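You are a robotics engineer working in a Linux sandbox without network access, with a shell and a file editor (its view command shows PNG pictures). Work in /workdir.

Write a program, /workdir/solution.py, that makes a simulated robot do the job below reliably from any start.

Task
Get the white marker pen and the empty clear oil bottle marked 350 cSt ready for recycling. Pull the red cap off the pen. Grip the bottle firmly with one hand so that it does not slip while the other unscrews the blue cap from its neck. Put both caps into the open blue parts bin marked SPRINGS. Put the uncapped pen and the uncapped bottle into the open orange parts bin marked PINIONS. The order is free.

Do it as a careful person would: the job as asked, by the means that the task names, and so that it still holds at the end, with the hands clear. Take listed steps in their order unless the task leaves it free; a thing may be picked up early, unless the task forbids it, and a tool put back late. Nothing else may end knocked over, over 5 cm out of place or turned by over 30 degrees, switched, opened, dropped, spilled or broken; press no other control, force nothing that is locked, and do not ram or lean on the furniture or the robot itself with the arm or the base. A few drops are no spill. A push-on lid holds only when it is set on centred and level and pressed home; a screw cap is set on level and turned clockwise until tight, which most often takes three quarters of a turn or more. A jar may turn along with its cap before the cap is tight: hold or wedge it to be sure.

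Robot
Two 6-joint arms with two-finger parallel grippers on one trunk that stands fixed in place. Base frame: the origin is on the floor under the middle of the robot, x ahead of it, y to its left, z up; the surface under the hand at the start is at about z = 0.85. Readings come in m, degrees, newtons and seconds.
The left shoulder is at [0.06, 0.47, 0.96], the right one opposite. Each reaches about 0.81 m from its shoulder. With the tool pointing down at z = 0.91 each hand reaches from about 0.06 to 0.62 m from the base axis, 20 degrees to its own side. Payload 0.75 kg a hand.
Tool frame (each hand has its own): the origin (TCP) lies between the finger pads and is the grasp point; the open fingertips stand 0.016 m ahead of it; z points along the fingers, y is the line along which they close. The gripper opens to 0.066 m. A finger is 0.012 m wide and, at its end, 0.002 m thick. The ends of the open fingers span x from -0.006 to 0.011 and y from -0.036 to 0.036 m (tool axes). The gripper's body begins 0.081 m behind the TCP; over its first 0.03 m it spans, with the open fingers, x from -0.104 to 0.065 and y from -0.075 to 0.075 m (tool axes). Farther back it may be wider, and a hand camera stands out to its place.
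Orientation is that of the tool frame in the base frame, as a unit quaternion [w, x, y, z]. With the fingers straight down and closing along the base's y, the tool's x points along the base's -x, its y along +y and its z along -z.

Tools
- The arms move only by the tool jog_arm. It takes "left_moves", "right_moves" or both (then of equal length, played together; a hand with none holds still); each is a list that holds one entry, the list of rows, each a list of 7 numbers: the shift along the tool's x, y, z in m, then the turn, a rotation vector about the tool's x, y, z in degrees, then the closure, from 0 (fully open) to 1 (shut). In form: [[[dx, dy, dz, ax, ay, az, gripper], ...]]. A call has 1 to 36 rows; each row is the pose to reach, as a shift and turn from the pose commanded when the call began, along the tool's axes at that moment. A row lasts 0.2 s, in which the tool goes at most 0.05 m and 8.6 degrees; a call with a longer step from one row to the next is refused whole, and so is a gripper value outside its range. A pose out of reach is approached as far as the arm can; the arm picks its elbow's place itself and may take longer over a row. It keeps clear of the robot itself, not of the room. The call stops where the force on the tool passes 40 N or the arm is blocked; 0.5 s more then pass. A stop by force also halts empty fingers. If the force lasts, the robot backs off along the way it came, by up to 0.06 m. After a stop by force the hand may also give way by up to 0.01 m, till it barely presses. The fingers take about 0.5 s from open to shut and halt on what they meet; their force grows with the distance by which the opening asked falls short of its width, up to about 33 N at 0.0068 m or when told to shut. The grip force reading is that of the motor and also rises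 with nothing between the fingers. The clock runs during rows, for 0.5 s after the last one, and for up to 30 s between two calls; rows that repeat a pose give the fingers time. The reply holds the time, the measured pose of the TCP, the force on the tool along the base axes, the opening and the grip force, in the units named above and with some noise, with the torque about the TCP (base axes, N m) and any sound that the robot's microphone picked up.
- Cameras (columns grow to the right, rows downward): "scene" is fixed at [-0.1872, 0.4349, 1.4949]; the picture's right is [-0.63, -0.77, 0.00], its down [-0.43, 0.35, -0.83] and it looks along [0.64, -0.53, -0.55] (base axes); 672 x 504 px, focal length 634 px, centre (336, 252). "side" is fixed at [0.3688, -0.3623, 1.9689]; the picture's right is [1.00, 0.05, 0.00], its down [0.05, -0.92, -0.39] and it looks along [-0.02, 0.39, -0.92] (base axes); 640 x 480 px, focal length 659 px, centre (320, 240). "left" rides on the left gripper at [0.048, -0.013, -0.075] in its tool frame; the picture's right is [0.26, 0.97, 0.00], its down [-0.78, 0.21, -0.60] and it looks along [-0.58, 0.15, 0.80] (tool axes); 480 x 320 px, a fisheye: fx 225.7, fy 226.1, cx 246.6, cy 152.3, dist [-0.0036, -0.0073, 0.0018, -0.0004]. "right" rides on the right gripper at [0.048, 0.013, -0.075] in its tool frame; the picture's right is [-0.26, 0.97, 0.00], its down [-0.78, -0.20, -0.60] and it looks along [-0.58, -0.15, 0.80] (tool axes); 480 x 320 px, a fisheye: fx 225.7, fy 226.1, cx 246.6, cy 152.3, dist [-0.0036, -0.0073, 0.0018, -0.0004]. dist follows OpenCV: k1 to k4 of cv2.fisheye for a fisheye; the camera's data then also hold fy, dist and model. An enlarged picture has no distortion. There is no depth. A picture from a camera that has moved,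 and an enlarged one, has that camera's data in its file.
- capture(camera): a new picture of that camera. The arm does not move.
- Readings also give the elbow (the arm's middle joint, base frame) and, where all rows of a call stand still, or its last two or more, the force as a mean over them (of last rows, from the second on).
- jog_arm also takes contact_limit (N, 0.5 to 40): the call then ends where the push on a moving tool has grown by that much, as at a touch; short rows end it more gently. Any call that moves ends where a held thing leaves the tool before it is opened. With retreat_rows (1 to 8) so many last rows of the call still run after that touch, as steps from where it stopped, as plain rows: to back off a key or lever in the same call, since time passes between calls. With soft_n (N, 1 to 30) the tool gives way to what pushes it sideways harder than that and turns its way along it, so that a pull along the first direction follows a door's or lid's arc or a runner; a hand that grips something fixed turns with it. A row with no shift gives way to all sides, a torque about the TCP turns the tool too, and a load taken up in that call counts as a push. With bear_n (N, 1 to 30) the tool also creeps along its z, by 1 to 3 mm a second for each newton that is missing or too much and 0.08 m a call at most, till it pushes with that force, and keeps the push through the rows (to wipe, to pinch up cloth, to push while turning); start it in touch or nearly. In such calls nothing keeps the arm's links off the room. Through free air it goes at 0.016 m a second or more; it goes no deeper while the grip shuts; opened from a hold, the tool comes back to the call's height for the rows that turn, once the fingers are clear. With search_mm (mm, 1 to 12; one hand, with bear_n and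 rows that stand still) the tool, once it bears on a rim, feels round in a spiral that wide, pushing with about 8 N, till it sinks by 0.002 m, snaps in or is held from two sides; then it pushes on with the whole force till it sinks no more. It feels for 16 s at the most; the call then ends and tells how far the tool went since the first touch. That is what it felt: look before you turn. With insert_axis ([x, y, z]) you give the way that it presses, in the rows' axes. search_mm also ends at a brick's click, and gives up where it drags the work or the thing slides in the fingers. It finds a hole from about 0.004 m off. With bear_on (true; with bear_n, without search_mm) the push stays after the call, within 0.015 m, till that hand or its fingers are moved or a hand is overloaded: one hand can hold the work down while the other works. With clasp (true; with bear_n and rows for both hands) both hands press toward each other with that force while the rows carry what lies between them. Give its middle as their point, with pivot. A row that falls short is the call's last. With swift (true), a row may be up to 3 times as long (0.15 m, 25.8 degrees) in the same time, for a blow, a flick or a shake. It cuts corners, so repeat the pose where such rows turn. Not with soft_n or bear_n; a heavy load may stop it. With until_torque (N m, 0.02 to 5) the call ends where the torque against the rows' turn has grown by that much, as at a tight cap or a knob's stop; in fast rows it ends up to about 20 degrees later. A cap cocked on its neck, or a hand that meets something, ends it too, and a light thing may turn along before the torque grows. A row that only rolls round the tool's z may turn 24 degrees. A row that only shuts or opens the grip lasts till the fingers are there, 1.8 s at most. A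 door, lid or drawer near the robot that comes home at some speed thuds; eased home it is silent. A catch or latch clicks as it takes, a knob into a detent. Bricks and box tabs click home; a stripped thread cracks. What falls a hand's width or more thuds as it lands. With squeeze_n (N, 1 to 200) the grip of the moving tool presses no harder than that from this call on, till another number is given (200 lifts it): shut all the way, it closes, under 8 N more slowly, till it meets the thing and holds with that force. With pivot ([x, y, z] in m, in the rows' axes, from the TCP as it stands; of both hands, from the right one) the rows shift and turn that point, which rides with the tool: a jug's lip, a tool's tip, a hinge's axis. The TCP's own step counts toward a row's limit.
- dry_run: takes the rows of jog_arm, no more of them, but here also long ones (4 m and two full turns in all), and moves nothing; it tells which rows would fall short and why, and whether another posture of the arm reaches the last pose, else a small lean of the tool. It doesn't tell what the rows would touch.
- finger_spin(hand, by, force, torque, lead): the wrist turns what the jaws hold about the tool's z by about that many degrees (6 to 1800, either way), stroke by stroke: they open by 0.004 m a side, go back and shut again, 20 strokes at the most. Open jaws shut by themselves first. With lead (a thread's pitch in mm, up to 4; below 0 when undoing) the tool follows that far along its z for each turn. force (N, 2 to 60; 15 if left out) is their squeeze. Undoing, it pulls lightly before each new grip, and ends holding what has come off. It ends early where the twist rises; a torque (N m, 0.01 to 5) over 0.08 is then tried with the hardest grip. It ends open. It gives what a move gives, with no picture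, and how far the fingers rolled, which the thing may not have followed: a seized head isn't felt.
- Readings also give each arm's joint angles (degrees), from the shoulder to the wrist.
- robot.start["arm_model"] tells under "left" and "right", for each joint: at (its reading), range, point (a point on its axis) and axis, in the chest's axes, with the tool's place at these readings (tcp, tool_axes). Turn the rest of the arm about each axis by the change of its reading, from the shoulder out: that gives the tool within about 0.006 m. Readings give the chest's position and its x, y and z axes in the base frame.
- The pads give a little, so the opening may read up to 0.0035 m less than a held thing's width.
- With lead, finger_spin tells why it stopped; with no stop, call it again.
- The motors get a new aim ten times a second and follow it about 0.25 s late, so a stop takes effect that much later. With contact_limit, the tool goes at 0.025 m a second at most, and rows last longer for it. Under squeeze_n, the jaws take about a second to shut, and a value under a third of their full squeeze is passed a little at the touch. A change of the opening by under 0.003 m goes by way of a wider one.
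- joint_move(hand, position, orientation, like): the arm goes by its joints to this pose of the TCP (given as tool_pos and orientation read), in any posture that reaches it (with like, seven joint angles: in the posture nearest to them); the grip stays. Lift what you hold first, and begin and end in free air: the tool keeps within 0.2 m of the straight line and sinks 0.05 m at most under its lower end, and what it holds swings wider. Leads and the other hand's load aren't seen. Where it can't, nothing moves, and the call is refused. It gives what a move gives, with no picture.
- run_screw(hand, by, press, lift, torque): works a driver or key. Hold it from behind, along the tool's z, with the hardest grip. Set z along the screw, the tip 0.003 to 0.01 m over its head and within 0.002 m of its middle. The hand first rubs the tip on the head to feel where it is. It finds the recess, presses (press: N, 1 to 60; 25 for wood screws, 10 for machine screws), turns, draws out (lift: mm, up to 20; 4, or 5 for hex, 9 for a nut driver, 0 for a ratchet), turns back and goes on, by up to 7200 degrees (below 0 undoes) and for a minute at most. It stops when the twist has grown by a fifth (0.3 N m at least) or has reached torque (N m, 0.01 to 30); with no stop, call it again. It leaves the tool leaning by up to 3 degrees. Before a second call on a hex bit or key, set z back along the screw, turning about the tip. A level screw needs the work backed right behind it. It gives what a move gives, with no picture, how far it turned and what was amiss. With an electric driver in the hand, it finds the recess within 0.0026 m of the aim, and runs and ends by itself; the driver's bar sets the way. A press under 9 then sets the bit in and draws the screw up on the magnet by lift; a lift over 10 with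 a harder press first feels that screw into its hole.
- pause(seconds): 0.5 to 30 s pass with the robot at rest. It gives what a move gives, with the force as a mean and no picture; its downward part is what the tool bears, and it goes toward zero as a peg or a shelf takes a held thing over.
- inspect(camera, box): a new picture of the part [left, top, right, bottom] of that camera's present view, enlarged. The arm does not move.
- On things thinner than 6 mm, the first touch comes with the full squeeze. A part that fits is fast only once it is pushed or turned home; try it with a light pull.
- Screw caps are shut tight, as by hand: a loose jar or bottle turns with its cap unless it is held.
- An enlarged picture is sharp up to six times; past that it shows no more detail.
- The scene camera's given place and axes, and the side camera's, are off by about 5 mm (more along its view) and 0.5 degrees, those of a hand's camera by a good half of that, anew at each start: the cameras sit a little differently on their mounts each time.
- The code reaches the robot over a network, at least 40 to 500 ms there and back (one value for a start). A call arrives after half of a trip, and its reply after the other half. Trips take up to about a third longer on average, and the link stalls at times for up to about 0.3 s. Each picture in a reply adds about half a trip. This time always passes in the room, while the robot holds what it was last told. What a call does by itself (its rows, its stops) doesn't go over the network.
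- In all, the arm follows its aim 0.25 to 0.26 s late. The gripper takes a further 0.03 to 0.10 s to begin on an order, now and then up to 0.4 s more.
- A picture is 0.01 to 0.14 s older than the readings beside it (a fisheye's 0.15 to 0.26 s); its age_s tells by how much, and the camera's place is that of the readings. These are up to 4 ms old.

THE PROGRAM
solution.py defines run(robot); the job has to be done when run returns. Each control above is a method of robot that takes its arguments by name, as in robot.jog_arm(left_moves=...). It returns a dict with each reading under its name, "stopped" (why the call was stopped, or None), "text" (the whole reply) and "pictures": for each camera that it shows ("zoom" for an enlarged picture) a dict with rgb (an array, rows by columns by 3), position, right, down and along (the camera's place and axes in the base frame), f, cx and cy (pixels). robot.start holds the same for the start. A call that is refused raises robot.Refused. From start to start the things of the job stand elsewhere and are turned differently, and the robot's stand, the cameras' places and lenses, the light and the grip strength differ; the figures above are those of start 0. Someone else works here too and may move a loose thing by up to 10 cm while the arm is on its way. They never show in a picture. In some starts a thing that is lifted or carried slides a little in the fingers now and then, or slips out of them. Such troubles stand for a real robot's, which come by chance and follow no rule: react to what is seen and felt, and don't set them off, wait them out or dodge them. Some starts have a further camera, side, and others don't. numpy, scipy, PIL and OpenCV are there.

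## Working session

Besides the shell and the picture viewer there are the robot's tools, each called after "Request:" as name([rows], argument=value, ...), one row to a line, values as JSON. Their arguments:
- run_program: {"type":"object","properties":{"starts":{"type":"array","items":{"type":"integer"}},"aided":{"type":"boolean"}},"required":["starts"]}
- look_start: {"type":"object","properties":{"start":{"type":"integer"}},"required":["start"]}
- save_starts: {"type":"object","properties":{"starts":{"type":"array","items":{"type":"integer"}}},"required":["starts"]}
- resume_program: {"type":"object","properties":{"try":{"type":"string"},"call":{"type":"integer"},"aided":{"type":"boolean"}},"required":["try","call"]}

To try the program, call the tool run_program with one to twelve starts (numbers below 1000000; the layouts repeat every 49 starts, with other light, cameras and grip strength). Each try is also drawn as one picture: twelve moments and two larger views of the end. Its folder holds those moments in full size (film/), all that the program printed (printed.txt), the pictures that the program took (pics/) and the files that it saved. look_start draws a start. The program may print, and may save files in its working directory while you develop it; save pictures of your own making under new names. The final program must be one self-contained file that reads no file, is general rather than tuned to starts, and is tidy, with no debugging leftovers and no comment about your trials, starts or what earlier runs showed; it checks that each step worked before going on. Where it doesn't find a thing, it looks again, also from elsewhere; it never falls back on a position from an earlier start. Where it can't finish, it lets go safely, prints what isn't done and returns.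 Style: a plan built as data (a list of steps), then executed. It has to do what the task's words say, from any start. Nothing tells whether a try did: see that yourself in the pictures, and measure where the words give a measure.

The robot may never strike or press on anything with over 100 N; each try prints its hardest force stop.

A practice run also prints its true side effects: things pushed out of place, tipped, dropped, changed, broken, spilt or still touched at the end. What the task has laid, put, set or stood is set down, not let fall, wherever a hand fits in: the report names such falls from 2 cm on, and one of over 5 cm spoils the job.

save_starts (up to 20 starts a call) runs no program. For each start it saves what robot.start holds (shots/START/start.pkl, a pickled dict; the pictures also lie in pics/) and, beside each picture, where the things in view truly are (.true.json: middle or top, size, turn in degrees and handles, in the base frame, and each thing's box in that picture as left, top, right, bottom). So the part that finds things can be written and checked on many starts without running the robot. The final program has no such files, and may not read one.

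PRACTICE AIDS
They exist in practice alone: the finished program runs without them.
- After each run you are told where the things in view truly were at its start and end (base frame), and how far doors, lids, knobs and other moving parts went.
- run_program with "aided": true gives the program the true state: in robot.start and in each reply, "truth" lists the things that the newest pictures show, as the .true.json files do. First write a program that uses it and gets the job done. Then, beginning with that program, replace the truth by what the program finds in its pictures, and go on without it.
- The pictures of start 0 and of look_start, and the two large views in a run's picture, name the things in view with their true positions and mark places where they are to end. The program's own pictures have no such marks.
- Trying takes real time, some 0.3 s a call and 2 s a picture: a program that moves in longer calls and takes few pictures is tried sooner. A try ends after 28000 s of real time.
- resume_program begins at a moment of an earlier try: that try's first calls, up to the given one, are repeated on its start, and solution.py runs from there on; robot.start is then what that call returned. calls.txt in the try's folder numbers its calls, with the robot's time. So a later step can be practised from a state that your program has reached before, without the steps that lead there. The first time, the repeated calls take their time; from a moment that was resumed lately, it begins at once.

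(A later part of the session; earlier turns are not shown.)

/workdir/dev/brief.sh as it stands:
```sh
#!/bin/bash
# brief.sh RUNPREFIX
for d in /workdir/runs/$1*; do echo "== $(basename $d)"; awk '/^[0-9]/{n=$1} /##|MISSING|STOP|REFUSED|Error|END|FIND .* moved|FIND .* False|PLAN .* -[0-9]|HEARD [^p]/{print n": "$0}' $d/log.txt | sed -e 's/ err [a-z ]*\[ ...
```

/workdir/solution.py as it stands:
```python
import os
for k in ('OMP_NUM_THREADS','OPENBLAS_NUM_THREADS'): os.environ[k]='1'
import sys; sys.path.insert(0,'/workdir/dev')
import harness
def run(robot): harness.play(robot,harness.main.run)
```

```bash
cd /workdir; dev/brief.sh 021 130 | grep -v "PLAN pick"
```

```text
== 021_start13
: ## SCENARIO noside,bycap,slide:pen:uncap>travel,slide:red cap:release>travel,slide:pen:release>travel,slide:bottle:release>trave
11: ## INJECT ['slide', 'pen', 'uncap>travel']
28: ## INJECT ['slide', 'red cap', 'release>travel']
42: ## INJECT ['slide', 'pen', 'release>travel']
55:    seen orange bin,blue bin MISSING pen
57:    FIND pen False 0s at [453 119 866] z[ 0.8  0.6 -0.1] ev -0.05 moved [0 0 0] 
107: ## INJECT ['slide', 'bottle', 'release>travel']
122:    FIND pen False 1s at [453 119 866] z[ 0.8  0.6 -0.1] ev -0.05 moved [0 0 0] 
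122: ## Done: both caps are in the blue bin, the pen and the bottle in the orange bin.
122: ## The pen was laid in its bin, but the last pictures do not show it.
122: END real 582s cpu 41 {'capture': 120, 'jog_arm': 420} {'left': [0.15, 1.21, 0.35, 0.25, 0.14, 0.22], 'right': [0.14, 1.01, 0.
== 021_start15
: ## SCENARIO drop:pen:release>travel,drop:bottle:release>travel
49: ## INJECT ['drop', 'pen', 'release>travel']
50: 50 stow>release>travel L12 p[ 349   83 1004] F[ 5 -4  4] w0.0 STOP the held thing left the tool HEARD thud, thud t100
50: ## stow pen: a move was stopped: the held thing left the tool
51: 51 recover>jaws L3 p[ 349   83 1004] F[ 5 -4  3] w0.0 HEARD thud t101
56:    FIND pen False 1s at [346  83 895] z[-0.7  0.2 -0.7] ev -0.36 moved [0 0 0] 
61:    FIND pen False 0s at [346  83 895] z[-0.7  0.2 -0.7] ev -0.36 moved [0 0 0] 
66:    FIND pen False 1s at [346  83 895] z[-0.7  0.2 -0.7] ev -0.36 moved [0 0 0] 
71:    FIND pen False 1s at [346  83 895] z[-0.7  0.2 -0.7] ev -0.41 moved [0 0 0] 
77:    FIND pen False 2s at [346  83 895] z[-0.7  0.2 -0.7] ev -0.40 moved [0 0 0] 
83:    FIND pen False 1s at [346  83 895] z[-0.7  0.2 -0.7] ev -0.44 moved [0 0 0] 
89:    FIND pen False 1s at [346  83 895] z[-0.7  0.2 -0.7] ev -0.36 moved [0 0 0] 
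95:    FIND pen False 1s at [346  83 895] z[-0.7  0.2 -0.7] ev -0.43 moved [0 0 0] 
101:    FIND pen False 0s at [346  83 895] z[-0.7  0.2 -0.7] ev -0.42 moved [0 0 0] 
101: ## stow pen: the pen is nowhere to be seen
105:    FIND pen False 1s at [346  83 895] z[-0.7  0.2 -0.7] ev -0.42 moved [0 0 0] 
111:    FIND pen False 0s at [346  83 895] z[-0.7  0.2 -0.7] ev -0.37 moved [0 0 0] 
116:    FIND pen False 1s at [346  83 895] z[-0.7  0.2 -0.7] ev -0.36 moved [0 0 0] 
121:    FIND pen False 0s at [346  83 895] z[-0.7  0.2 -0.7] ev -0.41 moved [0 0 0] 
127:    FIND pen False 1s at [346  83 895] z[-0.7  0.2 -0.7] ev -0.40 moved [0 0 0] 
133:    FIND pen False 0s at [346  83 895] z[-0.7  0.2 -0.7] ev -0.44 moved [0 0 0] 
139:    FIND pen False 1s at [346  83 895] z[-0.7  0.2 -0.7] ev -0.37 moved [0 0 0] 
145:    FIND pen False 1s at [346  83 895] z[-0.7  0.2 -0.7] ev -0.42 moved [0 0 0] 
151:    FIND pen False 1s at [346  83 895] z[-0.7  0.2 -0.7] ev -0.42 moved [0 0 0] 
151: ## stow pen: the pen is nowhere to be seen
155:    FIND pen False 1s at [346  83 895] z[-0.7  0.2 -0.7] ev -0.42 moved [0 0 0] 
161:    FIND pen False 1s at [346  83 895] z[-0.7  0.2 -0.7] ev -0.37 moved [0 0 0] 
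166:    FIND pen False 1s at [346  83 895] z[-0.7  0.2 -0.7] ev -0.37 moved [0 0 0] 
171:    FIND pen False 1s at [346  83 895] z[-0.7  0.2 -0.7] ev -0.41 moved [0 0 0] 
177:    FIND pen False 1s at [346  83 895] z[-0.7  0.2 -0.7] ev -0.40 moved [0 0 0] 
183:    FIND pen False 1s at [346  83 895] z[-0.7  0.2 -0.7] ev -0.44 moved [0 0 0] 
189:    FIND pen False 1s at [346  83 895] z[-0.7  0.2 -0.7] ev -0.36 moved [0 0 0] 
195:    FIND pen False 1s at [346  83 895] z[-0.7  0.2 -0.7] ev -0.42 moved [0 0 0] 
201:    FIND pen False 0s at [346  83 895] z[-0.7  0.2 -0.7] ev -0.42 moved [0 0 0] 
201: ## stow pen: the pen is nowhere to be seen
205:    FIND pen False 0s at [346  83 895] z[-0.7  0.2 -0.7] ev -0.42 moved [0 0 0] 
211:    FIND pen False 1s at [346  83 895] z[-0.7  0.2 -0.7] ev -0.36 moved [0 0 0] 
216:    FIND pen False 0s at [346  83 895] z[-0.7  0.2 -0.7] ev -0.36 moved [0 0 0] 
221:    FIND pen False 1s at [346  83 895] z[-0.7  0.2 -0.7] ev -0.41 moved [0 0 0] 
227:    FIND pen False 1s at [346  83 895] z[-0.7  0.2 -0.7] ev -0.40 moved [0 0 0] 
233:    FIND pen False 1s at [346  83 895] z[-0.7  0.2 -0.7] ev -0.44 moved [0 0 0] 
239:    FIND pen False 1s at [346  83 895] z[-0.7  0.2 -0.7] ev -0.36 moved [0 0 0] 
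245:    FIND pen False 0s at [346  83 895] z[-0.7  0.2 -0.7] ev -0.42 moved [0 0 0] 
251:    FIND pen False 1s at [346  83 895] z[-0.7  0.2 -0.7] ev -0.42 moved [0 0 0] 
251: ## stow pen: the pen is nowhere to be seen
255:    FIND pen False 1s at [346  83 895] z[-0.7  0.2 -0.7] ev -0.42 moved [0 0 0] 
261:    FIND pen False 0s at [346  83 895] z[-0.7  0.2 -0.7] ev -0.37 moved [0 0 0] 
266:    FIND pen False 0s at [346  83 895] z[-0.7  0.2 -0.7] ev -0.37 moved [0 0 0] 
271:    FIND pen False 1s at [346  83 895] z[-0.7  0.2 -0.7] ev -0.41 moved [0 0 0] 
277:    FIND pen False 3s at [346  83 895] z[-0.7  0.2 -0.7] ev -0.40 moved [0 0 0] 
283:    FIND pen False 2s at [346  83 895] z[-0.7  0.2 -0.7] ev -0.44 moved [0 0 0] 
289:    FIND pen False 1s at [346  83 895] z[-0.7  0.2 -0.7] ev -0.37 moved [0 0 0] 
295:    FIND pen False 1s at [346  83 895] z[-0.7  0.2 -0.7] ev -0.43 moved [0 0 0] 
301:    FIND pen False 1s at [346  83 895] z[-0.7  0.2 -0.7] ev -0.43 moved [0 0 0] 
301: ## stow pen: the pen is nowhere to be seen
305:    FIND pen False 1s at [346  83 895] z[-0.7  0.2 -0.7] ev -0.42 moved [0 0 0] 
345:    FIND pen False 2s at [346  83 895] z[-0.7  0.2 -0.7] ev -0.27 moved [0 0 0] 
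361:    FIND pen False 1s at [346  83 895] z[-0.7  0.2 -0.7] ev -0.36 moved [0 0 0] 
362: ## INJECT ['drop', 'bottle', 'release>travel']
363: 363 stow>release>travel L11 p[ 337   38 1049] F[ 2 -4  3] w0.0 STOP the held thing left the tool HEARD thud t523
363: ## stow bottle: a move was stopped: the held thing left the tool
369:    FIND pen False 1s at [346  83 895] z[-0.7  0.2 -0.7] ev -0.39 moved [0 0 0] 
369:    FIND bottle True 4s at [355 427 868] z[-1.  0. -0.] ev 0.31 moved [  1 385  -1] 
397:    FIND pen False 1s at [346  83 895] z[-0.7  0.2 -0.7] ev -0.36 moved [0 0 0] 
401:    FIND pen False 1s at [346  83 895] z[-0.7  0.2 -0.7] ev -0.36 moved [0 0 0] 
405:    FIND pen False 1s at [346  83 895] z[-0.7  0.2 -0.7] ev -0.36 moved [0 0 0] 
405: ## Not done: stow pen in the orange bin
405: END real 1424s cpu 154 {'capture': 447, 'jog_arm': 793} {'left': [0.22, 1.16, 0.28, 0.2, 0.14, 0.17], 'right': [0.05, 0.97, 0
== 021_start17
: ## SCENARIO noside,drop:pen:fetch>glide,drop:bottle:fetch>glide
11: ## INJECT ['drop', 'pen', 'fetch>glide']
12: 12 uncap>fetch>glide R3 p[ 508 -117  878] F[ 2  2 -2] w14.1 STOP the held thing left the tool t32
12: ## uncap pen: a move was stopped: the held thing left the tool
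70: ## INJECT ['drop', 'bottle', 'fetch>glide']
71: 71 uncap>fetch>glide L2 p[464 298 941] F[7 2 0] w28.3 STOP the held thing left the tool t123
71: ## uncap bottle: a move was stopped: the held thing left the tool
73:    seen blue bin,red cap,orange bin MISSING bottle
74:    seen blue bin,orange bin MISSING bottle
75:    FIND bottle True 3s at [36  0 13] z[-1.   0.  -0.2] ev 0.42 moved [22  0  9] 
75:    PLAN meeting bottle left -3.54 2s
75:    PLAN meeting bottle left -3.54 2s
82: ## uncap bottle: the bottle has slid in the fingers
85:    PLAN meeting bottle left -3.55 1s
85:    PLAN meeting bottle left -3.55 1s
98: ## uncap bottle: the bottle needs another grip
165:    FIND pen False 0s at [452  92 867] z[ 1.  -0.2 -0.1] ev 0.00 moved [0 0 0] 
165: ## Done: both caps are in the blue bin, the pen and the bottle in the orange bin.
165: ## The pen was laid in its bin, but the last pictures do not show it.
165: END real 775s cpu 64 {'capture': 132, 'jog_arm': 565} {'left': [0.13, 1.18, 0.6, 0.18, 0.3, 0.18], 'right': [0.18, 1.0, 0.42,
== 021_start18
: ## SCENARIO noside,drop:red cap:release>travel,drop:blue cap:release>travel
29: ## INJECT ['drop', 'red cap', 'release>travel']
30: 30 stow>release>travel R8 p[ 294 -106  990] F[ 1  1 -5] w0.0 STOP the held thing left the tool HEARD thud t60
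30: ## stow red cap: a move was stopped: the held thing left the tool
36:    FIND red cap True 1s at [ 253 -121  861] z[-0.9  0.4 -0. ] ev 0.31 moved [-45 -19  -4] 
86: ## INJECT ['drop', 'blue cap', 'release>travel']
87: 87 stow>release>travel R8 p[ 310  -60 1001] F[ 4  6 -2] w0.0 STOP the held thing left the tool t174
87: ## stow blue cap: a move was stopped: the held thing left the tool
93:    FIND blue cap False 1s at [314 -59 866] z[ 0.1 -0.4  0.9] ev 0.00 moved [0 0 0] 
108:    FIND blue cap False 2s at [314 -59 866] z[ 0.1 -0.4  0.9] ev 0.00 moved [0 0 0] 
112:    FIND blue cap False 2s at [314 -59 866] z[ 0.1 -0.4  0.9] ev 0.00 moved [0 0 0] 
116:    FIND blue cap False 2s at [314 -59 866] z[ 0.1 -0.4  0.9] ev 0.00 moved [0 0 0] 
120:    FIND blue cap False 2s at [314 -59 866] z[ 0.1 -0.4  0.9] ev 0.00 moved [0 0 0] 
125:    FIND blue cap False 3s at [314 -59 866] z[ 0.1 -0.4  0.9] ev -0.55 moved [0 0 0] 
130:    FIND blue cap False 2s at [314 -59 866] z[ 0.1 -0.4  0.9] ev 0.00 moved [0 0 0] 
135:    FIND blue cap False 3s at [314 -59 866] z[ 0.1 -0.4  0.9] ev 0.00 moved [0 0 0] 
140:    FIND blue cap False 3s at [314 -59 866] z[ 0.1 -0.4  0.9] ev 0.00 moved [0 0 0] 
145:    FIND blue cap False 3s at [314 -59 866] z[ 0.1 -0.4  0.9] ev 0.00 moved [0 0 0] 
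145: ## stow blue cap: the blue cap is nowhere to be seen
148:    FIND blue cap False 2s at [314 -59 866] z[ 0.1 -0.4  0.9] ev 0.00 moved [0 0 0] 
153:    FIND blue cap False 1s at [314 -59 866] z[ 0.1 -0.4  0.9] ev 0.00 moved [0 0 0] 
157:    FIND blue cap False 1s at [314 -59 866] z[ 0.1 -0.4  0.9] ev 0.00 moved [0 0 0] 
161:    FIND blue cap False 3s at [314 -59 866] z[ 0.1 -0.4  0.9] ev 0.00 moved [0 0 0] 
166:    FIND blue cap False 3s at [314 -59 866] z[ 0.1 -0.4  0.9] ev -0.54 moved [0 0 0] 
171:    FIND blue cap False 2s at [314 -59 866] z[ 0.1 -0.4  0.9] ev 0.00 moved [0 0 0] 
176:    FIND blue cap False 2s at [314 -59 866] z[ 0.1 -0.4  0.9] ev 0.00 moved [0 0 0] 
181:    FIND blue cap False 3s at [314 -59 866] z[ 0.1 -0.4  0.9] ev 0.00 moved [0 0 0] 
186:    FIND blue cap False 2s at [314 -59 866] z[ 0.1 -0.4  0.9] ev 0.00 moved [0 0 0] 
186: ## stow blue cap: the blue cap is nowhere to be seen
189:    FIND blue cap False 3s at [314 -59 866] z[ 0.1 -0.4  0.9] ev 0.00 moved [0 0 0] 
194:    FIND blue cap False 2s at [314 -59 866] z[ 0.1 -0.4  0.9] ev 0.00 moved [0 0 0] 
198:    FIND blue cap False 2s at [314 -59 866] z[ 0.1 -0.4  0.9] ev 0.00 moved [0 0 0] 
202:    FIND blue cap False 3s at [314 -59 866] z[ 0.1 -0.4  0.9] ev 0.00 moved [0 0 0] 
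207:    FIND blue cap False 5s at [314 -59 866] z[ 0.1 -0.4  0.9] ev -0.56 moved [0 0 0] 
212:    FIND blue cap False 3s at [314 -59 866] z[ 0.1 -0.4  0.9] ev 0.00 moved [0 0 0] 
217:    FIND blue cap False 3s at [314 -59 866] z[ 0.1 -0.4  0.9] ev 0.00 moved [0 0 0] 
222:    FIND blue cap False 5s at [314 -59 866] z[ 0.1 -0.4  0.9] ev 0.00 moved [0 0 0] 
227:    FIND blue cap False 4s at [314 -59 866] z[ 0.1 -0.4  0.9] ev 0.00 moved [0 0 0] 
227: ## stow blue cap: the blue cap is nowhere to be seen
230:    FIND blue cap False 3s at [314 -59 866] z[ 0.1 -0.4  0.9] ev 0.00 moved [0 0 0] 
235:    FIND blue cap False 3s at [314 -59 866] z[ 0.1 -0.4  0.9] ev 0.00 moved [0 0 0] 
239:    FIND blue cap False 2s at [314 -59 866] z[ 0.1 -0.4  0.9] ev 0.00 moved [0 0 0] 
243:    FIND blue cap False 3s at [314 -59 866] z[ 0.1 -0.4  0.9] ev 0.00 moved [0 0 0] 
248:    FIND blue cap False 4s at [314 -59 866] z[ 0.1 -0.4  0.9] ev -0.55 moved [0 0 0] 
253:    FIND blue cap False 5s at [314 -59 866] z[ 0.1 -0.4  0.9] ev 0.00 moved [0 0 0] 
258:    FIND blue cap False 4s at [314 -59 866] z[ 0.1 -0.4  0.9] ev 0.00 moved [0 0 0] 
263:    FIND blue cap False 6s at [314 -59 866] z[ 0.1 -0.4  0.9] ev 0.00 moved [0 0 0] 
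268:    FIND blue cap False 4s at [314 -59 866] z[ 0.1 -0.4  0.9] ev 0.00 moved [0 0 0] 
268: ## stow blue cap: the blue cap is nowhere to be seen
271:    FIND blue cap False 3s at [314 -59 866] z[ 0.1 -0.4  0.9] ev 0.00 moved [0 0 0] 
276:    FIND blue cap False 2s at [314 -59 866] z[ 0.1 -0.4  0.9] ev 0.00 moved [0 0 0] 
280:    FIND blue cap False 2s at [314 -59 866] z[ 0.1 -0.4  0.9] ev 0.00 moved [0 0 0] 
284:    FIND blue cap False 3s at [314 -59 866] z[ 0.1 -0.4  0.9] ev 0.00 moved [0 0 0] 
289:    FIND blue cap False 5s at [314 -59 866] z[ 0.1 -0.4  0.9] ev -0.55 moved [0 0 0] 
294:    FIND blue cap False 2s at [314 -59 866] z[ 0.1 -0.4  0.9] ev 0.00 moved [0 0 0] 
299:    FIND blue cap False 3s at [314 -59 866] z[ 0.1 -0.4  0.9] ev 0.00 moved [0 0 0] 
304:    FIND blue cap False 3s at [314 -59 866] z[ 0.1 -0.4  0.9] ev 0.00 moved [0 0 0] 
309:    FIND blue cap False 3s at [314 -59 866] z[ 0.1 -0.4  0.9] ev 0.00 moved [0 0 0] 
309: ## stow blue cap: the blue cap is nowhere to be seen
313:    FIND pen False 0s at [342  96 868] z[ 1.   0.3 -0.1] ev 0.00 moved [0 0 0] 
313:    FIND blue cap False 1s at [314 -59 866] z[ 0.1 -0.4  0.9] ev 0.00 moved [0 0 0] 
316:    FIND pen False 1s at [342  96 868] z[ 1.   0.3 -0.1] ev 0.00 moved [0 0 0] 
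316:    FIND blue cap False 1s at [314 -59 866] z[ 0.1 -0.4  0.9] ev 0.00 moved [0 0 0] 
319:    FIND pen False 0s at [342  96 868] z[ 1.   0.3 -0.1] ev 0.00 moved [0 0 0] 
319:    FIND blue cap False 1s at [314 -59 866] z[ 0.1 -0.4  0.9] ev 0.00 moved [0 0 0] 
319: ## Not done: stow blue cap in the blue bin
319: ## The pen was laid in its bin, but the last pictures do not show it.
319: END real 1440s cpu 196 {'capture': 396, 'jog_arm': 816} {'left': [0.05, 0.96, 0.53, 0.15, 0.2, 0.1], 'right': [0.05, 1.11, 0.
== 021_start19
: ## SCENARIO drop:pen:uncap>travel,drop:bottle:uncap>travel
13: ## INJECT ['drop', 'pen', 'uncap>travel']
14: 14 uncap>travel R6 p[ 448 -149  958] F[14  6 -4] w0.0 STOP the held thing left the tool t42
14: ## uncap pen: a move was stopped: the held thing left the tool
20:    FIND pen True 1s at [452 -87 859] z[-0. -1. -0.] ev 0.42 moved [0 0 0] 
89: ## INJECT ['drop', 'bottle', 'uncap>travel']
90: 90 uncap>travel L8 p[ 365  153 1020] F[14 -8  1] w0.0 STOP the held thing left the tool HEARD thud t165
90: ## uncap bottle: a move was stopped: the held thing left the tool
93:    seen blue bin,pen,red cap MISSING orange bin
94:    seen blue bin,red cap MISSING pen,orange bin
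96:    FIND orange bin True 1s at [307  62 875] z[0. 0. 1.] ev 0.45 moved [0 0 0] 
96:    FIND pen True 1s at [312  54 865] z[ 0.8 -0.6 -0.1] ev 0.43 moved [0 0 0] 
96:    FIND bottle True 4s at [472 177 868] z[ 0.1 -1.  -0. ] ev 0.43 moved [100   8 -34] 
166:    FIND pen False 1s at [311  52 864] z[ 0.8 -0.6 -0.1] ev 0.00 moved [0 0 0] 
166: ## Done: both caps are in the blue bin, the pen and the bottle in the orange bin.
166: ## The pen was laid in its bin, but the last pictures do not show it.
166: END real 778s cpu 81 {'capture': 150, 'jog_arm': 534} {'left': [0.16, 1.28, 0.4, 0.1, 0.2, 0.13], 'right': [0.05, 1.17, 0.44,
== 021_start21
: ## SCENARIO noside,slide:bottle:uncap>travel,slide:blue cap:release>travel,bybody
68: ## INJECT ['slide', 'bottle', 'uncap>travel']
94: ## INJECT ['slide', 'blue cap', 'release>travel']
123:    FIND pen False 0s at [381 182 868] z[ 0.5  0.8 -0.1] ev 0.00 moved [0 0 0] 
123:    FIND blue cap False 3s at [ 333 -118  863] z[-0.1 -0.   1. ] ev 0.00 moved [0 0 0] 
123: ## Done: both caps are in the blue bin, the pen and the bottle in the orange bin.
123: ## The pen was laid in its bin, but the last pictures do not show it.
123: ## The blue cap was laid in its bin, but the last pictures do not show it.
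123: END real 654s cpu 44 {'capture': 118, 'jog_arm': 490} {'left': [0.13, 1.1, 0.47, 0.11, 0.25, 0.15], 'right': [0.09, 1.03, 0.4
```

```bash
cd /workdir && ls && wc -l src/*.py && cat build.py && cat src/g_job.py
```

```text
__pycache__
build.py
chk.py
dev
m.py
mont.py
pics
runs
shots
solution.py
src
start0
survey.py
  362 src/a_geometry.py
  177 src/b_vision.py
  303 src/c_world.py
  118 src/d_find.py
  283 src/e_plan.py
  129 src/f_motion.py
  429 src/g_job.py
 1801 total
import glob,sys
src=''.join(open(f).read() for f in sorted(glob.glob('/workdir/src/*.py'))).rstrip()+'\n'
open('/workdir/dev/main.py','w').write(src)
if len(sys.argv)>1 and sys.argv[1]=='final': open('/workdir/solution.py','w').write(src)


# ----------------------------------------------------------------- the job

LOOKOUTS = [("left", 0.05, 0.22), ("right", -0.05, 0.22), ("left", 0.3, 0.22), ("right", -0.3, 0.22),
            ("left", 0.15, 0.32), ("right", -0.15, 0.32)]


class Job:
    """The robot's actions.  Each checks its result and raises Trouble if that is amiss."""

    def __init__(self, robot):
        self.world = World(robot.start)
        self.pilot = Pilot(robot, self.world)
        views = [self.world.view(camera, picture) for camera, picture in robot.start["pictures"].items()]
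        for view in views:
            self.world.observe(view)
        self.seek(views)
        self.world.survey_bench(views)

    # Looking

    def capture(self, camera):
        return self.world.view(camera, self.pilot.call("capture", camera=camera)["pictures"][camera])

    def seek(self, views, suspects=()):
        """Find the lost and the suspect things anew.  What lies in a bin moves with it."""
        world = self.world
        for thing in world.separate():
            if thing.lost or thing in suspects:
                before = thing.pose
                contents = [t for t in world.known() if t is not thing and self.lies_in(t, thing)]
                thing.lost = not find(world, views, thing) and not thing.holder
                if contents and norm(thing.pose.p - before.p) > 0.008:
                    way = thing.pose.R[:, 0] * np.sign(thing.pose.R[:, 0] @ before.R[:, 0])
                    for content in contents:
                        world.let_go(content, Pose(thing.pose.p, axes(Z, way)) @ before.inverse() @ content.pose)

    def look(self, cameras, *needed):
        """Look with some cameras; with more till the needed things are seen; with all if one is amiss."""
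        world, views, seen, suspects = self.world, [], set(), set()
        holders = [thing.holder for thing in needed if thing.holder]
        for camera in dict.fromkeys([*cameras, *holders, *world.cameras, *HANDS]):
            if len(views) >= len(cameras) and not suspects and seen.issuperset(needed):
                return
            views.append(self.capture(camera))
            shown, missing = world.observe(views[-1])
            seen |= shown
            suspects |= missing | {t for t in needed if t in shown and not t.holder and camera in HANDS
                                   and paleness(world, views[-1], t) < -0.3}
        if suspects:
            world.doubt(0.01)
        self.seek(views, suspects | set(needed) - seen)

    def confirm(self, hand, thing):
        """Check with a hand's camera that a thing is still where the plan has it."""
        before = self.world.where(thing)
        self.look([hand], thing)
        after = self.world.where(thing)
        axis = 0 if thing.name in BINS else 2
        if thing.lost or norm(after.p - before.p) > 0.025 or after.R[:, axis] @ before.R[:, axis] < 0.96:
            raise Trouble(f"the {thing.name} is not where it was")

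    def check_load(self, hand):
        """Check that a hand still has its load, and see how that lies between the fingers now."""
        thing = self.world.held(hand)
        if self.is_empty(hand):
            raise Trouble(f"the {thing.name} has slipped out of the {hand} hand")
        self.world.loosen(thing.name, GRIPPED)
        self.look([hand])

    def locate(self, *things):
        """Make sure of where things are, looking from other places if need be."""
        world = self.world
        self.look(world.cameras, *[t for t in world.separate() if t.lost and not t.stowed])
        for hand, y, height in [(h, None, None) for h in HANDS] + LOOKOUTS:
            if any(thing.lost for thing in things) and not world.held(hand):
                lookout = Pose([0.33, y, TABLE + height], turn(Y * np.pi)) if height else None
                with contextlib.suppress(Trouble):
                    self.park(other(hand))
                    self.pilot.travel(hand, world.arms[hand].angles(lookout) if lookout else PARK, OPEN)
                self.look([hand], *things)
        for thing in things:
            if thing.lost:
                raise Trouble(f"the {thing.name} is nowhere to be seen")

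    def is_empty(self, hand):
        return self.world.opening[hand] < 0.006

    def lies_in(self, thing, container):
        at_rest = not thing.holder and (thing.stowed or not thing.lost)
        return at_rest and self.world.bin_at(thing.pose.p) is container

    # Moving out of the way

    def park(self, hand):
        if not self.world.held(hand) and abs(self.world.joints(hand) - PARK).max() > 10 * DEG:
            self.pilot.travel(hand, PARK)

    def make_way(self, hand, poses):
        """Take the other hand away from where this one is to go."""
        world, aside = self.world, other(hand)
        if not world.held(aside):
            return self.park(aside)
        mine, room = Room(world, hand, alone=True), Room(world, aside)
        for swing, lift in itertools.product(range(0, 90, 12), (0, 6, 12)):
            goal = world.joints(aside) - np.array([swing, lift, 0, 0, 0, 0]) * DEG
            mine.limbs = Room.limbs_of(world, aside, goal)
            if (min(mine.gap_to(world.arms[hand].angles(pose)) for pose in poses) >= ROOMY
                    and room.gap(goal) > 0.03):
                if swing or lift:
                    self.pilot.travel(aside, goal)
                return
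        raise Trouble(f"the {aside} hand can't make way")

    def withdraw(self, hand):
        """Take a hand out from among the things: back along its fingers or up, whichever is freer."""
        world, arm = self.world, self.world.arms[hand]
        room, tool = Room(world, hand), world.tool(hand)
        if room.gap(world.joints(hand)) < 0.02:
            def freedom(way):
                qs = [arm.angles(tool.shifted(way * t)) for t in (0.2, 0.5, 1)]
                return sum(map(room.gap, qs)) + min(0, arm.slack(qs[-1]))
            ways = [STANDOFF * unit(share * Z - (1 - share) * tool.R[:, 2]) for share in (0.1, 0.5, 1)]
            self.pilot.glide(hand, tool.shifted(max(ways, key=freedom)), tries=1)

    def recover(self):
        """After trouble: note what has slipped, and free the hands."""
        world = self.world
        for hand in HANDS:
            if thing := world.held(hand):
                with contextlib.suppress(Trouble):
                    self.pilot.jaws(hand, 0)
                if self.is_empty(hand):
                    world.let_go(thing, world.where(thing))
                    thing.lost = True
        for hand in sorted(HANDS, key=lambda h: world.held(h) is not None):
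            with contextlib.suppress(Trouble):
                if not world.held(hand) and self.pilot.closure[hand] == 1:
                    self.pilot.jaws(hand, world.opening[hand] + RELEASE)
                self.withdraw(hand)

    # Gripping and letting go

    def take(self, hand, thing, hold, inner):
        """Bring a hand to a grip on a thing, looking on the way, and shut it."""
        world, pilot, opening = self.world, self.pilot, opening_for(hold)

        def aim(distance):
            return backed(settled(world, thing, world.where(thing) @ inner, opening), distance)

        if not thing.holder:
            self.make_way(hand, [aim(0), aim(STANDOFF)])
        pilot.travel(hand, world.arms[hand].angles(aim(STANDOFF)), opening)
        for distance in (0.03, 0.01):
            self.confirm(hand, thing)
            if Room(world, hand, but=thing).rate([aim(0), aim(distance)], 0.02, -0.002) < 0:
                raise Trouble(f"the way to the {thing.name} is not free")
            pilot.glide(hand, aim(distance), 0.002 + distance / 10)
        pilot.glide(hand, aim(0), 0.0025, 2)
        self.shut(hand, thing, hold)

    def shut(self, hand, thing, hold):
        self.pilot.jaws(hand, 0)
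        if not hold.width - 0.0045 < self.world.opening[hand] < hold.width + 0.003:
            raise Trouble(f"the {hand} hand did not get the {thing.name}")

    def attach(self, hand, thing, pose):
        """Note that a thing, last seen at pose, now lies centred between a hand's fingers."""
        inner = self.world.tool(hand).inverse() @ pose
        inner = Pose(inner.p * [1, 0, 1], axes(inner.R[:, 2] * [1, 0, 1], inner.R[:, 0]))
        self.world.put(thing, inner, GRIPPED, hand)
        thing.lost = thing.stowed = False

    def fetch(self, thing, options, sequel):
        """Pick a thing up by the best (hand, hold, handicap) from which the sequel can be planned."""
        world, choices = self.world, []
        for hand, hold, handicap in options:
            score, inner = (-1, None) if world.held(hand) else plan_pick(world, hand, thing, hold)
            if score > 0:
                saved, opening = world.save(), world.opening[hand]
                thing.pose, thing.holder, world.opening[hand] = inner.inverse(), hand, hold.width
                score += 10 * (sequel()[0] > 0) - handicap
                world.restore(saved)
                world.opening[hand] = opening
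                choices.append((score, hand, hold, inner))
                if score > 12.1:
                    break
        if not choices:
            raise Trouble(f"neither hand can get at the {thing.name}")
        _, hand, hold, inner = max(choices, key=lambda choice: choice[0])
        self.take(hand, thing, hold, inner)
        self.attach(hand, thing, thing.pose)
        self.pilot.glide(hand, world.tool(hand).shifted(Z * (0.07 if world.bin_at(world.where(thing).p) else 0.03)))
        self.check_load(hand)

    def planned(self, thing, sequel):
        """The plan of the sequel for a held thing, which is set down for another grip if there is none."""
        for _ in range(2):
            score, plan = sequel()
            if score > 0:
                return plan
        self.set_down(thing)
        raise Trouble(f"the {thing.name} needs another grip")

    def set_down(self, thing):
        score, pose = plan_release(self.world, thing, None)
        if score < 0:
            raise Trouble(f"no room to set the {thing.name} down")
        self.release(thing, None, pose)

    def release(self, thing, target, inner):
        """Lower a held thing to a pose in a bin or on the bench, let go and draw back."""
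        world, pilot, hand = self.world, self.pilot, thing.holder
        grip_then = thing.pose

        def aim(height):
            return ((target.pose @ inner if target else inner) @ thing.pose.inverse()).shifted(Z * height)

        def check():
            world.loosen(thing.name, GRIPPED)
            if target:
                self.confirm(hand, target)
            else:
                self.look([hand])
            if self.is_empty(hand) or np.greater(thing.pose.apart(grip_then), (0.012, 15 * DEG)).any():
                raise Trouble(f"the {thing.name} has slid in the fingers")

        self.make_way(hand, [aim(0), aim(STANDOFF)])
        pilot.travel(hand, world.arms[hand].angles(aim(STANDOFF + 0.01)))
        for height in (0.045, 0.012):
            check()
            pilot.glide(hand, aim(height), 0.0025 + height / 30)
        check()
        pilot.glide(hand, aim(0), 0.004, 2)
        if self.is_empty(hand):
            raise Trouble(f"the {thing.name} has slipped out of the {hand} hand")
        pose, tool = world.where(thing), aim(0)
        pilot.jaws(hand, world.opening[hand] + RELEASE)
        for nudged in [t for t in world.known() if t is target or target and self.lies_in(t, target)]:
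            world.loosen(nudged.name, RESTING / 5)
        world.let_go(thing, pose)
        thing.stowed = bool(target)
        pilot.glide(hand, tool.shifted(Z * 0.03), tries=1)
        pilot.glide(hand, tool.shifted(Z * (STANDOFF + 0.015)), tries=1)

    # Taking caps off

    def apart(self, axis, cap_hand):
        return (self.world.tool(cap_hand).p - self.world.tool(other(cap_hand)).p) @ axis

    def pull(self, thing, cap_hand):
        """Draw the hands apart till the cap is well clear; either arm may have to do most of it."""
        axis = self.world.where(thing).R[:, 2]
        start = self.apart(axis, cap_hand)
        for share in (1, 0.3, 1.7, 0.3):
            lack = 2 * PULL - (self.apart(axis, cap_hand) - start)
            if lack < 0.025 or any(map(self.is_empty, HANDS)):
                return
            with contextlib.suppress(Trouble):
                self.pilot.shove({cap_hand: axis * lack * share / 2, other(cap_hand): -axis * lack * (1 - share / 2)})
        raise Trouble(f"the cap does not come off the {thing.name}")

    def unscrew(self, thing, cap_hand):
        """Turn the cap stroke by stroke under a light pull, till it comes away."""
        world, pilot, holder = self.world, self.pilot, other(cap_hand)
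        hold, tension = HOLDS[thing.name]["cap"], 0.02
        across = world.tool(cap_hand).R[:, 0] @ world.where(thing).R
        inner = Pose(Z * (thing.seat + TIP - hold.depth), axes(-Z, across))
        for _ in range(5):
            axis = world.where(thing).R[:, 2]
            start = self.apart(axis, cap_hand)
            try:
                pilot.shove({holder: -axis * tension, cap_hand: axis * 0.002})
                pilot.shove({cap_hand: 0 * axis}, -STROKE)
                if self.apart(axis, cap_hand) - start < 0.006:
                    pilot.shove({holder: axis * tension, cap_hand: -axis * 0.002})
            except Trouble:
                tension *= 0.7
            if self.apart(axis, cap_hand) - start > 0.006 or any(map(self.is_empty, HANDS)):
                return
            pilot.jaws(cap_hand, opening_for(hold))
            back = world.joints(cap_hand)
            back[5] = world.arms[cap_hand].angles(world.where(thing) @ inner)[5]
            pilot.follow(cap_hand, [sweep(world.arms[cap_hand], world.joints(cap_hand), back, False)])
            self.confirm(cap_hand, thing)
            pilot.glide(cap_hand, world.where(thing) @ inner, 0.002)
            self.shut(cap_hand, thing, hold)
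        raise Trouble(f"the cap does not come off the {thing.name}")

    def sort_out(self, thing, cap_hand, inners):
        """After a pull, note which hand has what.  inners: the thing's pose in each hand before it."""
        world, cap, holder = self.world, thing.cap, other(cap_hand)
        seated = Pose(Z * thing.seat)
        thing.cap = None
        self.attach(holder, thing, world.tool(holder) @ inners[holder])
        self.attach(cap_hand, cap, world.tool(cap_hand) @ inners[cap_hand] @ seated)
        full = [hand for hand in HANDS if not self.is_empty(hand)]
        if len(full) < 2:
            joined = "pop" not in self.pilot.heard
            if full:
                lacking, place = (cap, seated) if full == [holder] else (thing, Pose())
                world.put(lacking, inners[full[0]] @ place, 2 * GRIPPED, full[0])
                view = self.capture(full[0])
                match = world.search(view, lacking, world.screens(view, lacking))
                joined = match.score > 0.5 if match.share > 0.4 else joined
                self.attach(other(full[0]), lacking, world.where(lacking))
            if joined:
                hand = (full or [holder])[0]
                thing.cap, cap.pose, cap.holder = cap, None, None
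                self.attach(hand, thing, world.tool(hand) @ inners[hand])
            raise Trouble(f"a hand has lost its hold on the {thing.name}")

    # The steps of the plan

    def uncap(self, thing):
        world, pilot, holds = self.world, self.pilot, HOLDS[thing.name]
        bins = [world.things[name] for name in BINS]
        self.locate(thing, *bins)
        nearer = HANDS[int(bins[0].pose.p[1] < bins[1].pose.p[1])]

        def roles():
            """The hand that gets the cap, and the hold that is left for the free hand."""
            by_cap = thing.pose.inverse().p[2] > thing.seat - 0.015
            return (thing.holder, holds["body"]) if by_cap else (other(thing.holder), holds["cap"])

        def sequel():
            return plan_meeting(world, thing, *roles())

        if not thing.holder:
            self.fetch(thing, [(hand if part == "cap" else other(hand), holds[part], (hand != nearer) + 0.2 * k)
                               for hand in (nearer, other(nearer)) for k, part in enumerate(holds)], sequel)
        first, (cap_hand, hold) = thing.holder, roles()
        self.park(other(first))
        tool, inner = self.planned(thing, sequel)
        pose = tool @ thing.pose
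        pilot.travel(first, world.arms[first].angles(tool))
        pilot.glide(first, tool)
        self.check_load(first)
        if np.greater(world.where(thing).apart(pose), (0.02, 12 * DEG)).any():
            raise Trouble(f"the {thing.name} has slid in the fingers")
        self.take(other(first), thing, hold, inner)
        pose, pilot.heard = world.where(thing), ""
        inners = {hand: world.tool(hand).inverse() @ pose for hand in HANDS}
        self.attach(other(cap_hand), thing, pose)
        if thing.name == "bottle":
            self.unscrew(thing, cap_hand)
        self.pull(thing, cap_hand)
        self.sort_out(thing, cap_hand, inners)
        for hand in HANDS:
            self.check_load(hand)

    def stow(self, thing, target):
        self.locate(thing, target)

        def sequel():
            return plan_release(self.world, thing, target)

        if not self.lies_in(thing, target):
            if not thing.holder:
                hands = HANDS if target.pose.p[1] > 0 else HANDS[::-1]
                self.fetch(thing, [(hand, LOOSE_HOLDS[thing.name], 0.5 * k) for k, hand in enumerate(hands)], sequel)
            hand = thing.holder
            self.release(thing, target, self.planned(thing, sequel))
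            self.look([hand], target, thing)
        thing.stowed = self.lies_in(thing, target)
        if not thing.stowed:
            raise Trouble(f"the {thing.name} is not in the {target.name}")


# ---------------------------------------------------------------- the plan

Step = namedtuple("Step", "action names")

PLAN = [
    Step("uncap", ["pen"]),
    Step("stow", ["red cap", "blue bin"]),
    Step("stow", ["pen", "orange bin"]),
    Step("uncap", ["bottle"]),
    Step("stow", ["blue cap", "blue bin"]),
    Step("stow", ["bottle", "orange bin"]),
]
ATTEMPTS = 6


def state(job, step):
    """A step is done, due, or waits for a cap to come off."""
    thing, *rest = [job.world.things[name] for name in step.names]
    if step.action == "uncap":
        return "due" if thing.cap else "done"
    if thing.cap or thing not in job.world.separate():
        return "waiting"
    return "done" if job.lies_in(thing, *rest) else "due"


def work(job, attempts):
    """Do the steps that are due, those first whose thing is in a hand."""
    things = job.world.things
    while due := [k for k, step in enumerate(PLAN) if state(job, step) == "due" and attempts[k] < ATTEMPTS]:
        k = min(due, key=lambda k: things[PLAN[k].names[0]].holder is None)
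        step = PLAN[k]
        attempts[k] += 1
        try:
            getattr(job, step.action)(*[things[name] for name in step.names])
        except Trouble as trouble:
            print(f"{step.action} {step.names[0]}: {trouble}")
            job.recover()
            if attempts[k] == ATTEMPTS and things[step.names[0]].holder:
                with contextlib.suppress(Trouble):
                    job.set_down(things[step.names[0]])


def run(robot):
    job, attempts = Job(robot), [0] * len(PLAN)
    for _ in range(3):
        work(job, attempts)
        for hand in HANDS:
            with contextlib.suppress(Trouble):
                job.park(hand)
        job.look(job.world.cameras, *job.world.separate())
        undone = [step for step in PLAN if state(job, step) != "done"]
        if not undone:
            print("Done: both caps are in the blue bin, the pen and the bottle in the orange bin.")
            break
    for step in undone:
        print("Not done:", step.action, " in the ".join(step.names))
    for thing in job.world.separate():
        if thing.stowed and thing.lost:
            print(f"The {thing.name} was laid in its bin, but the last pictures do not show it.")
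```

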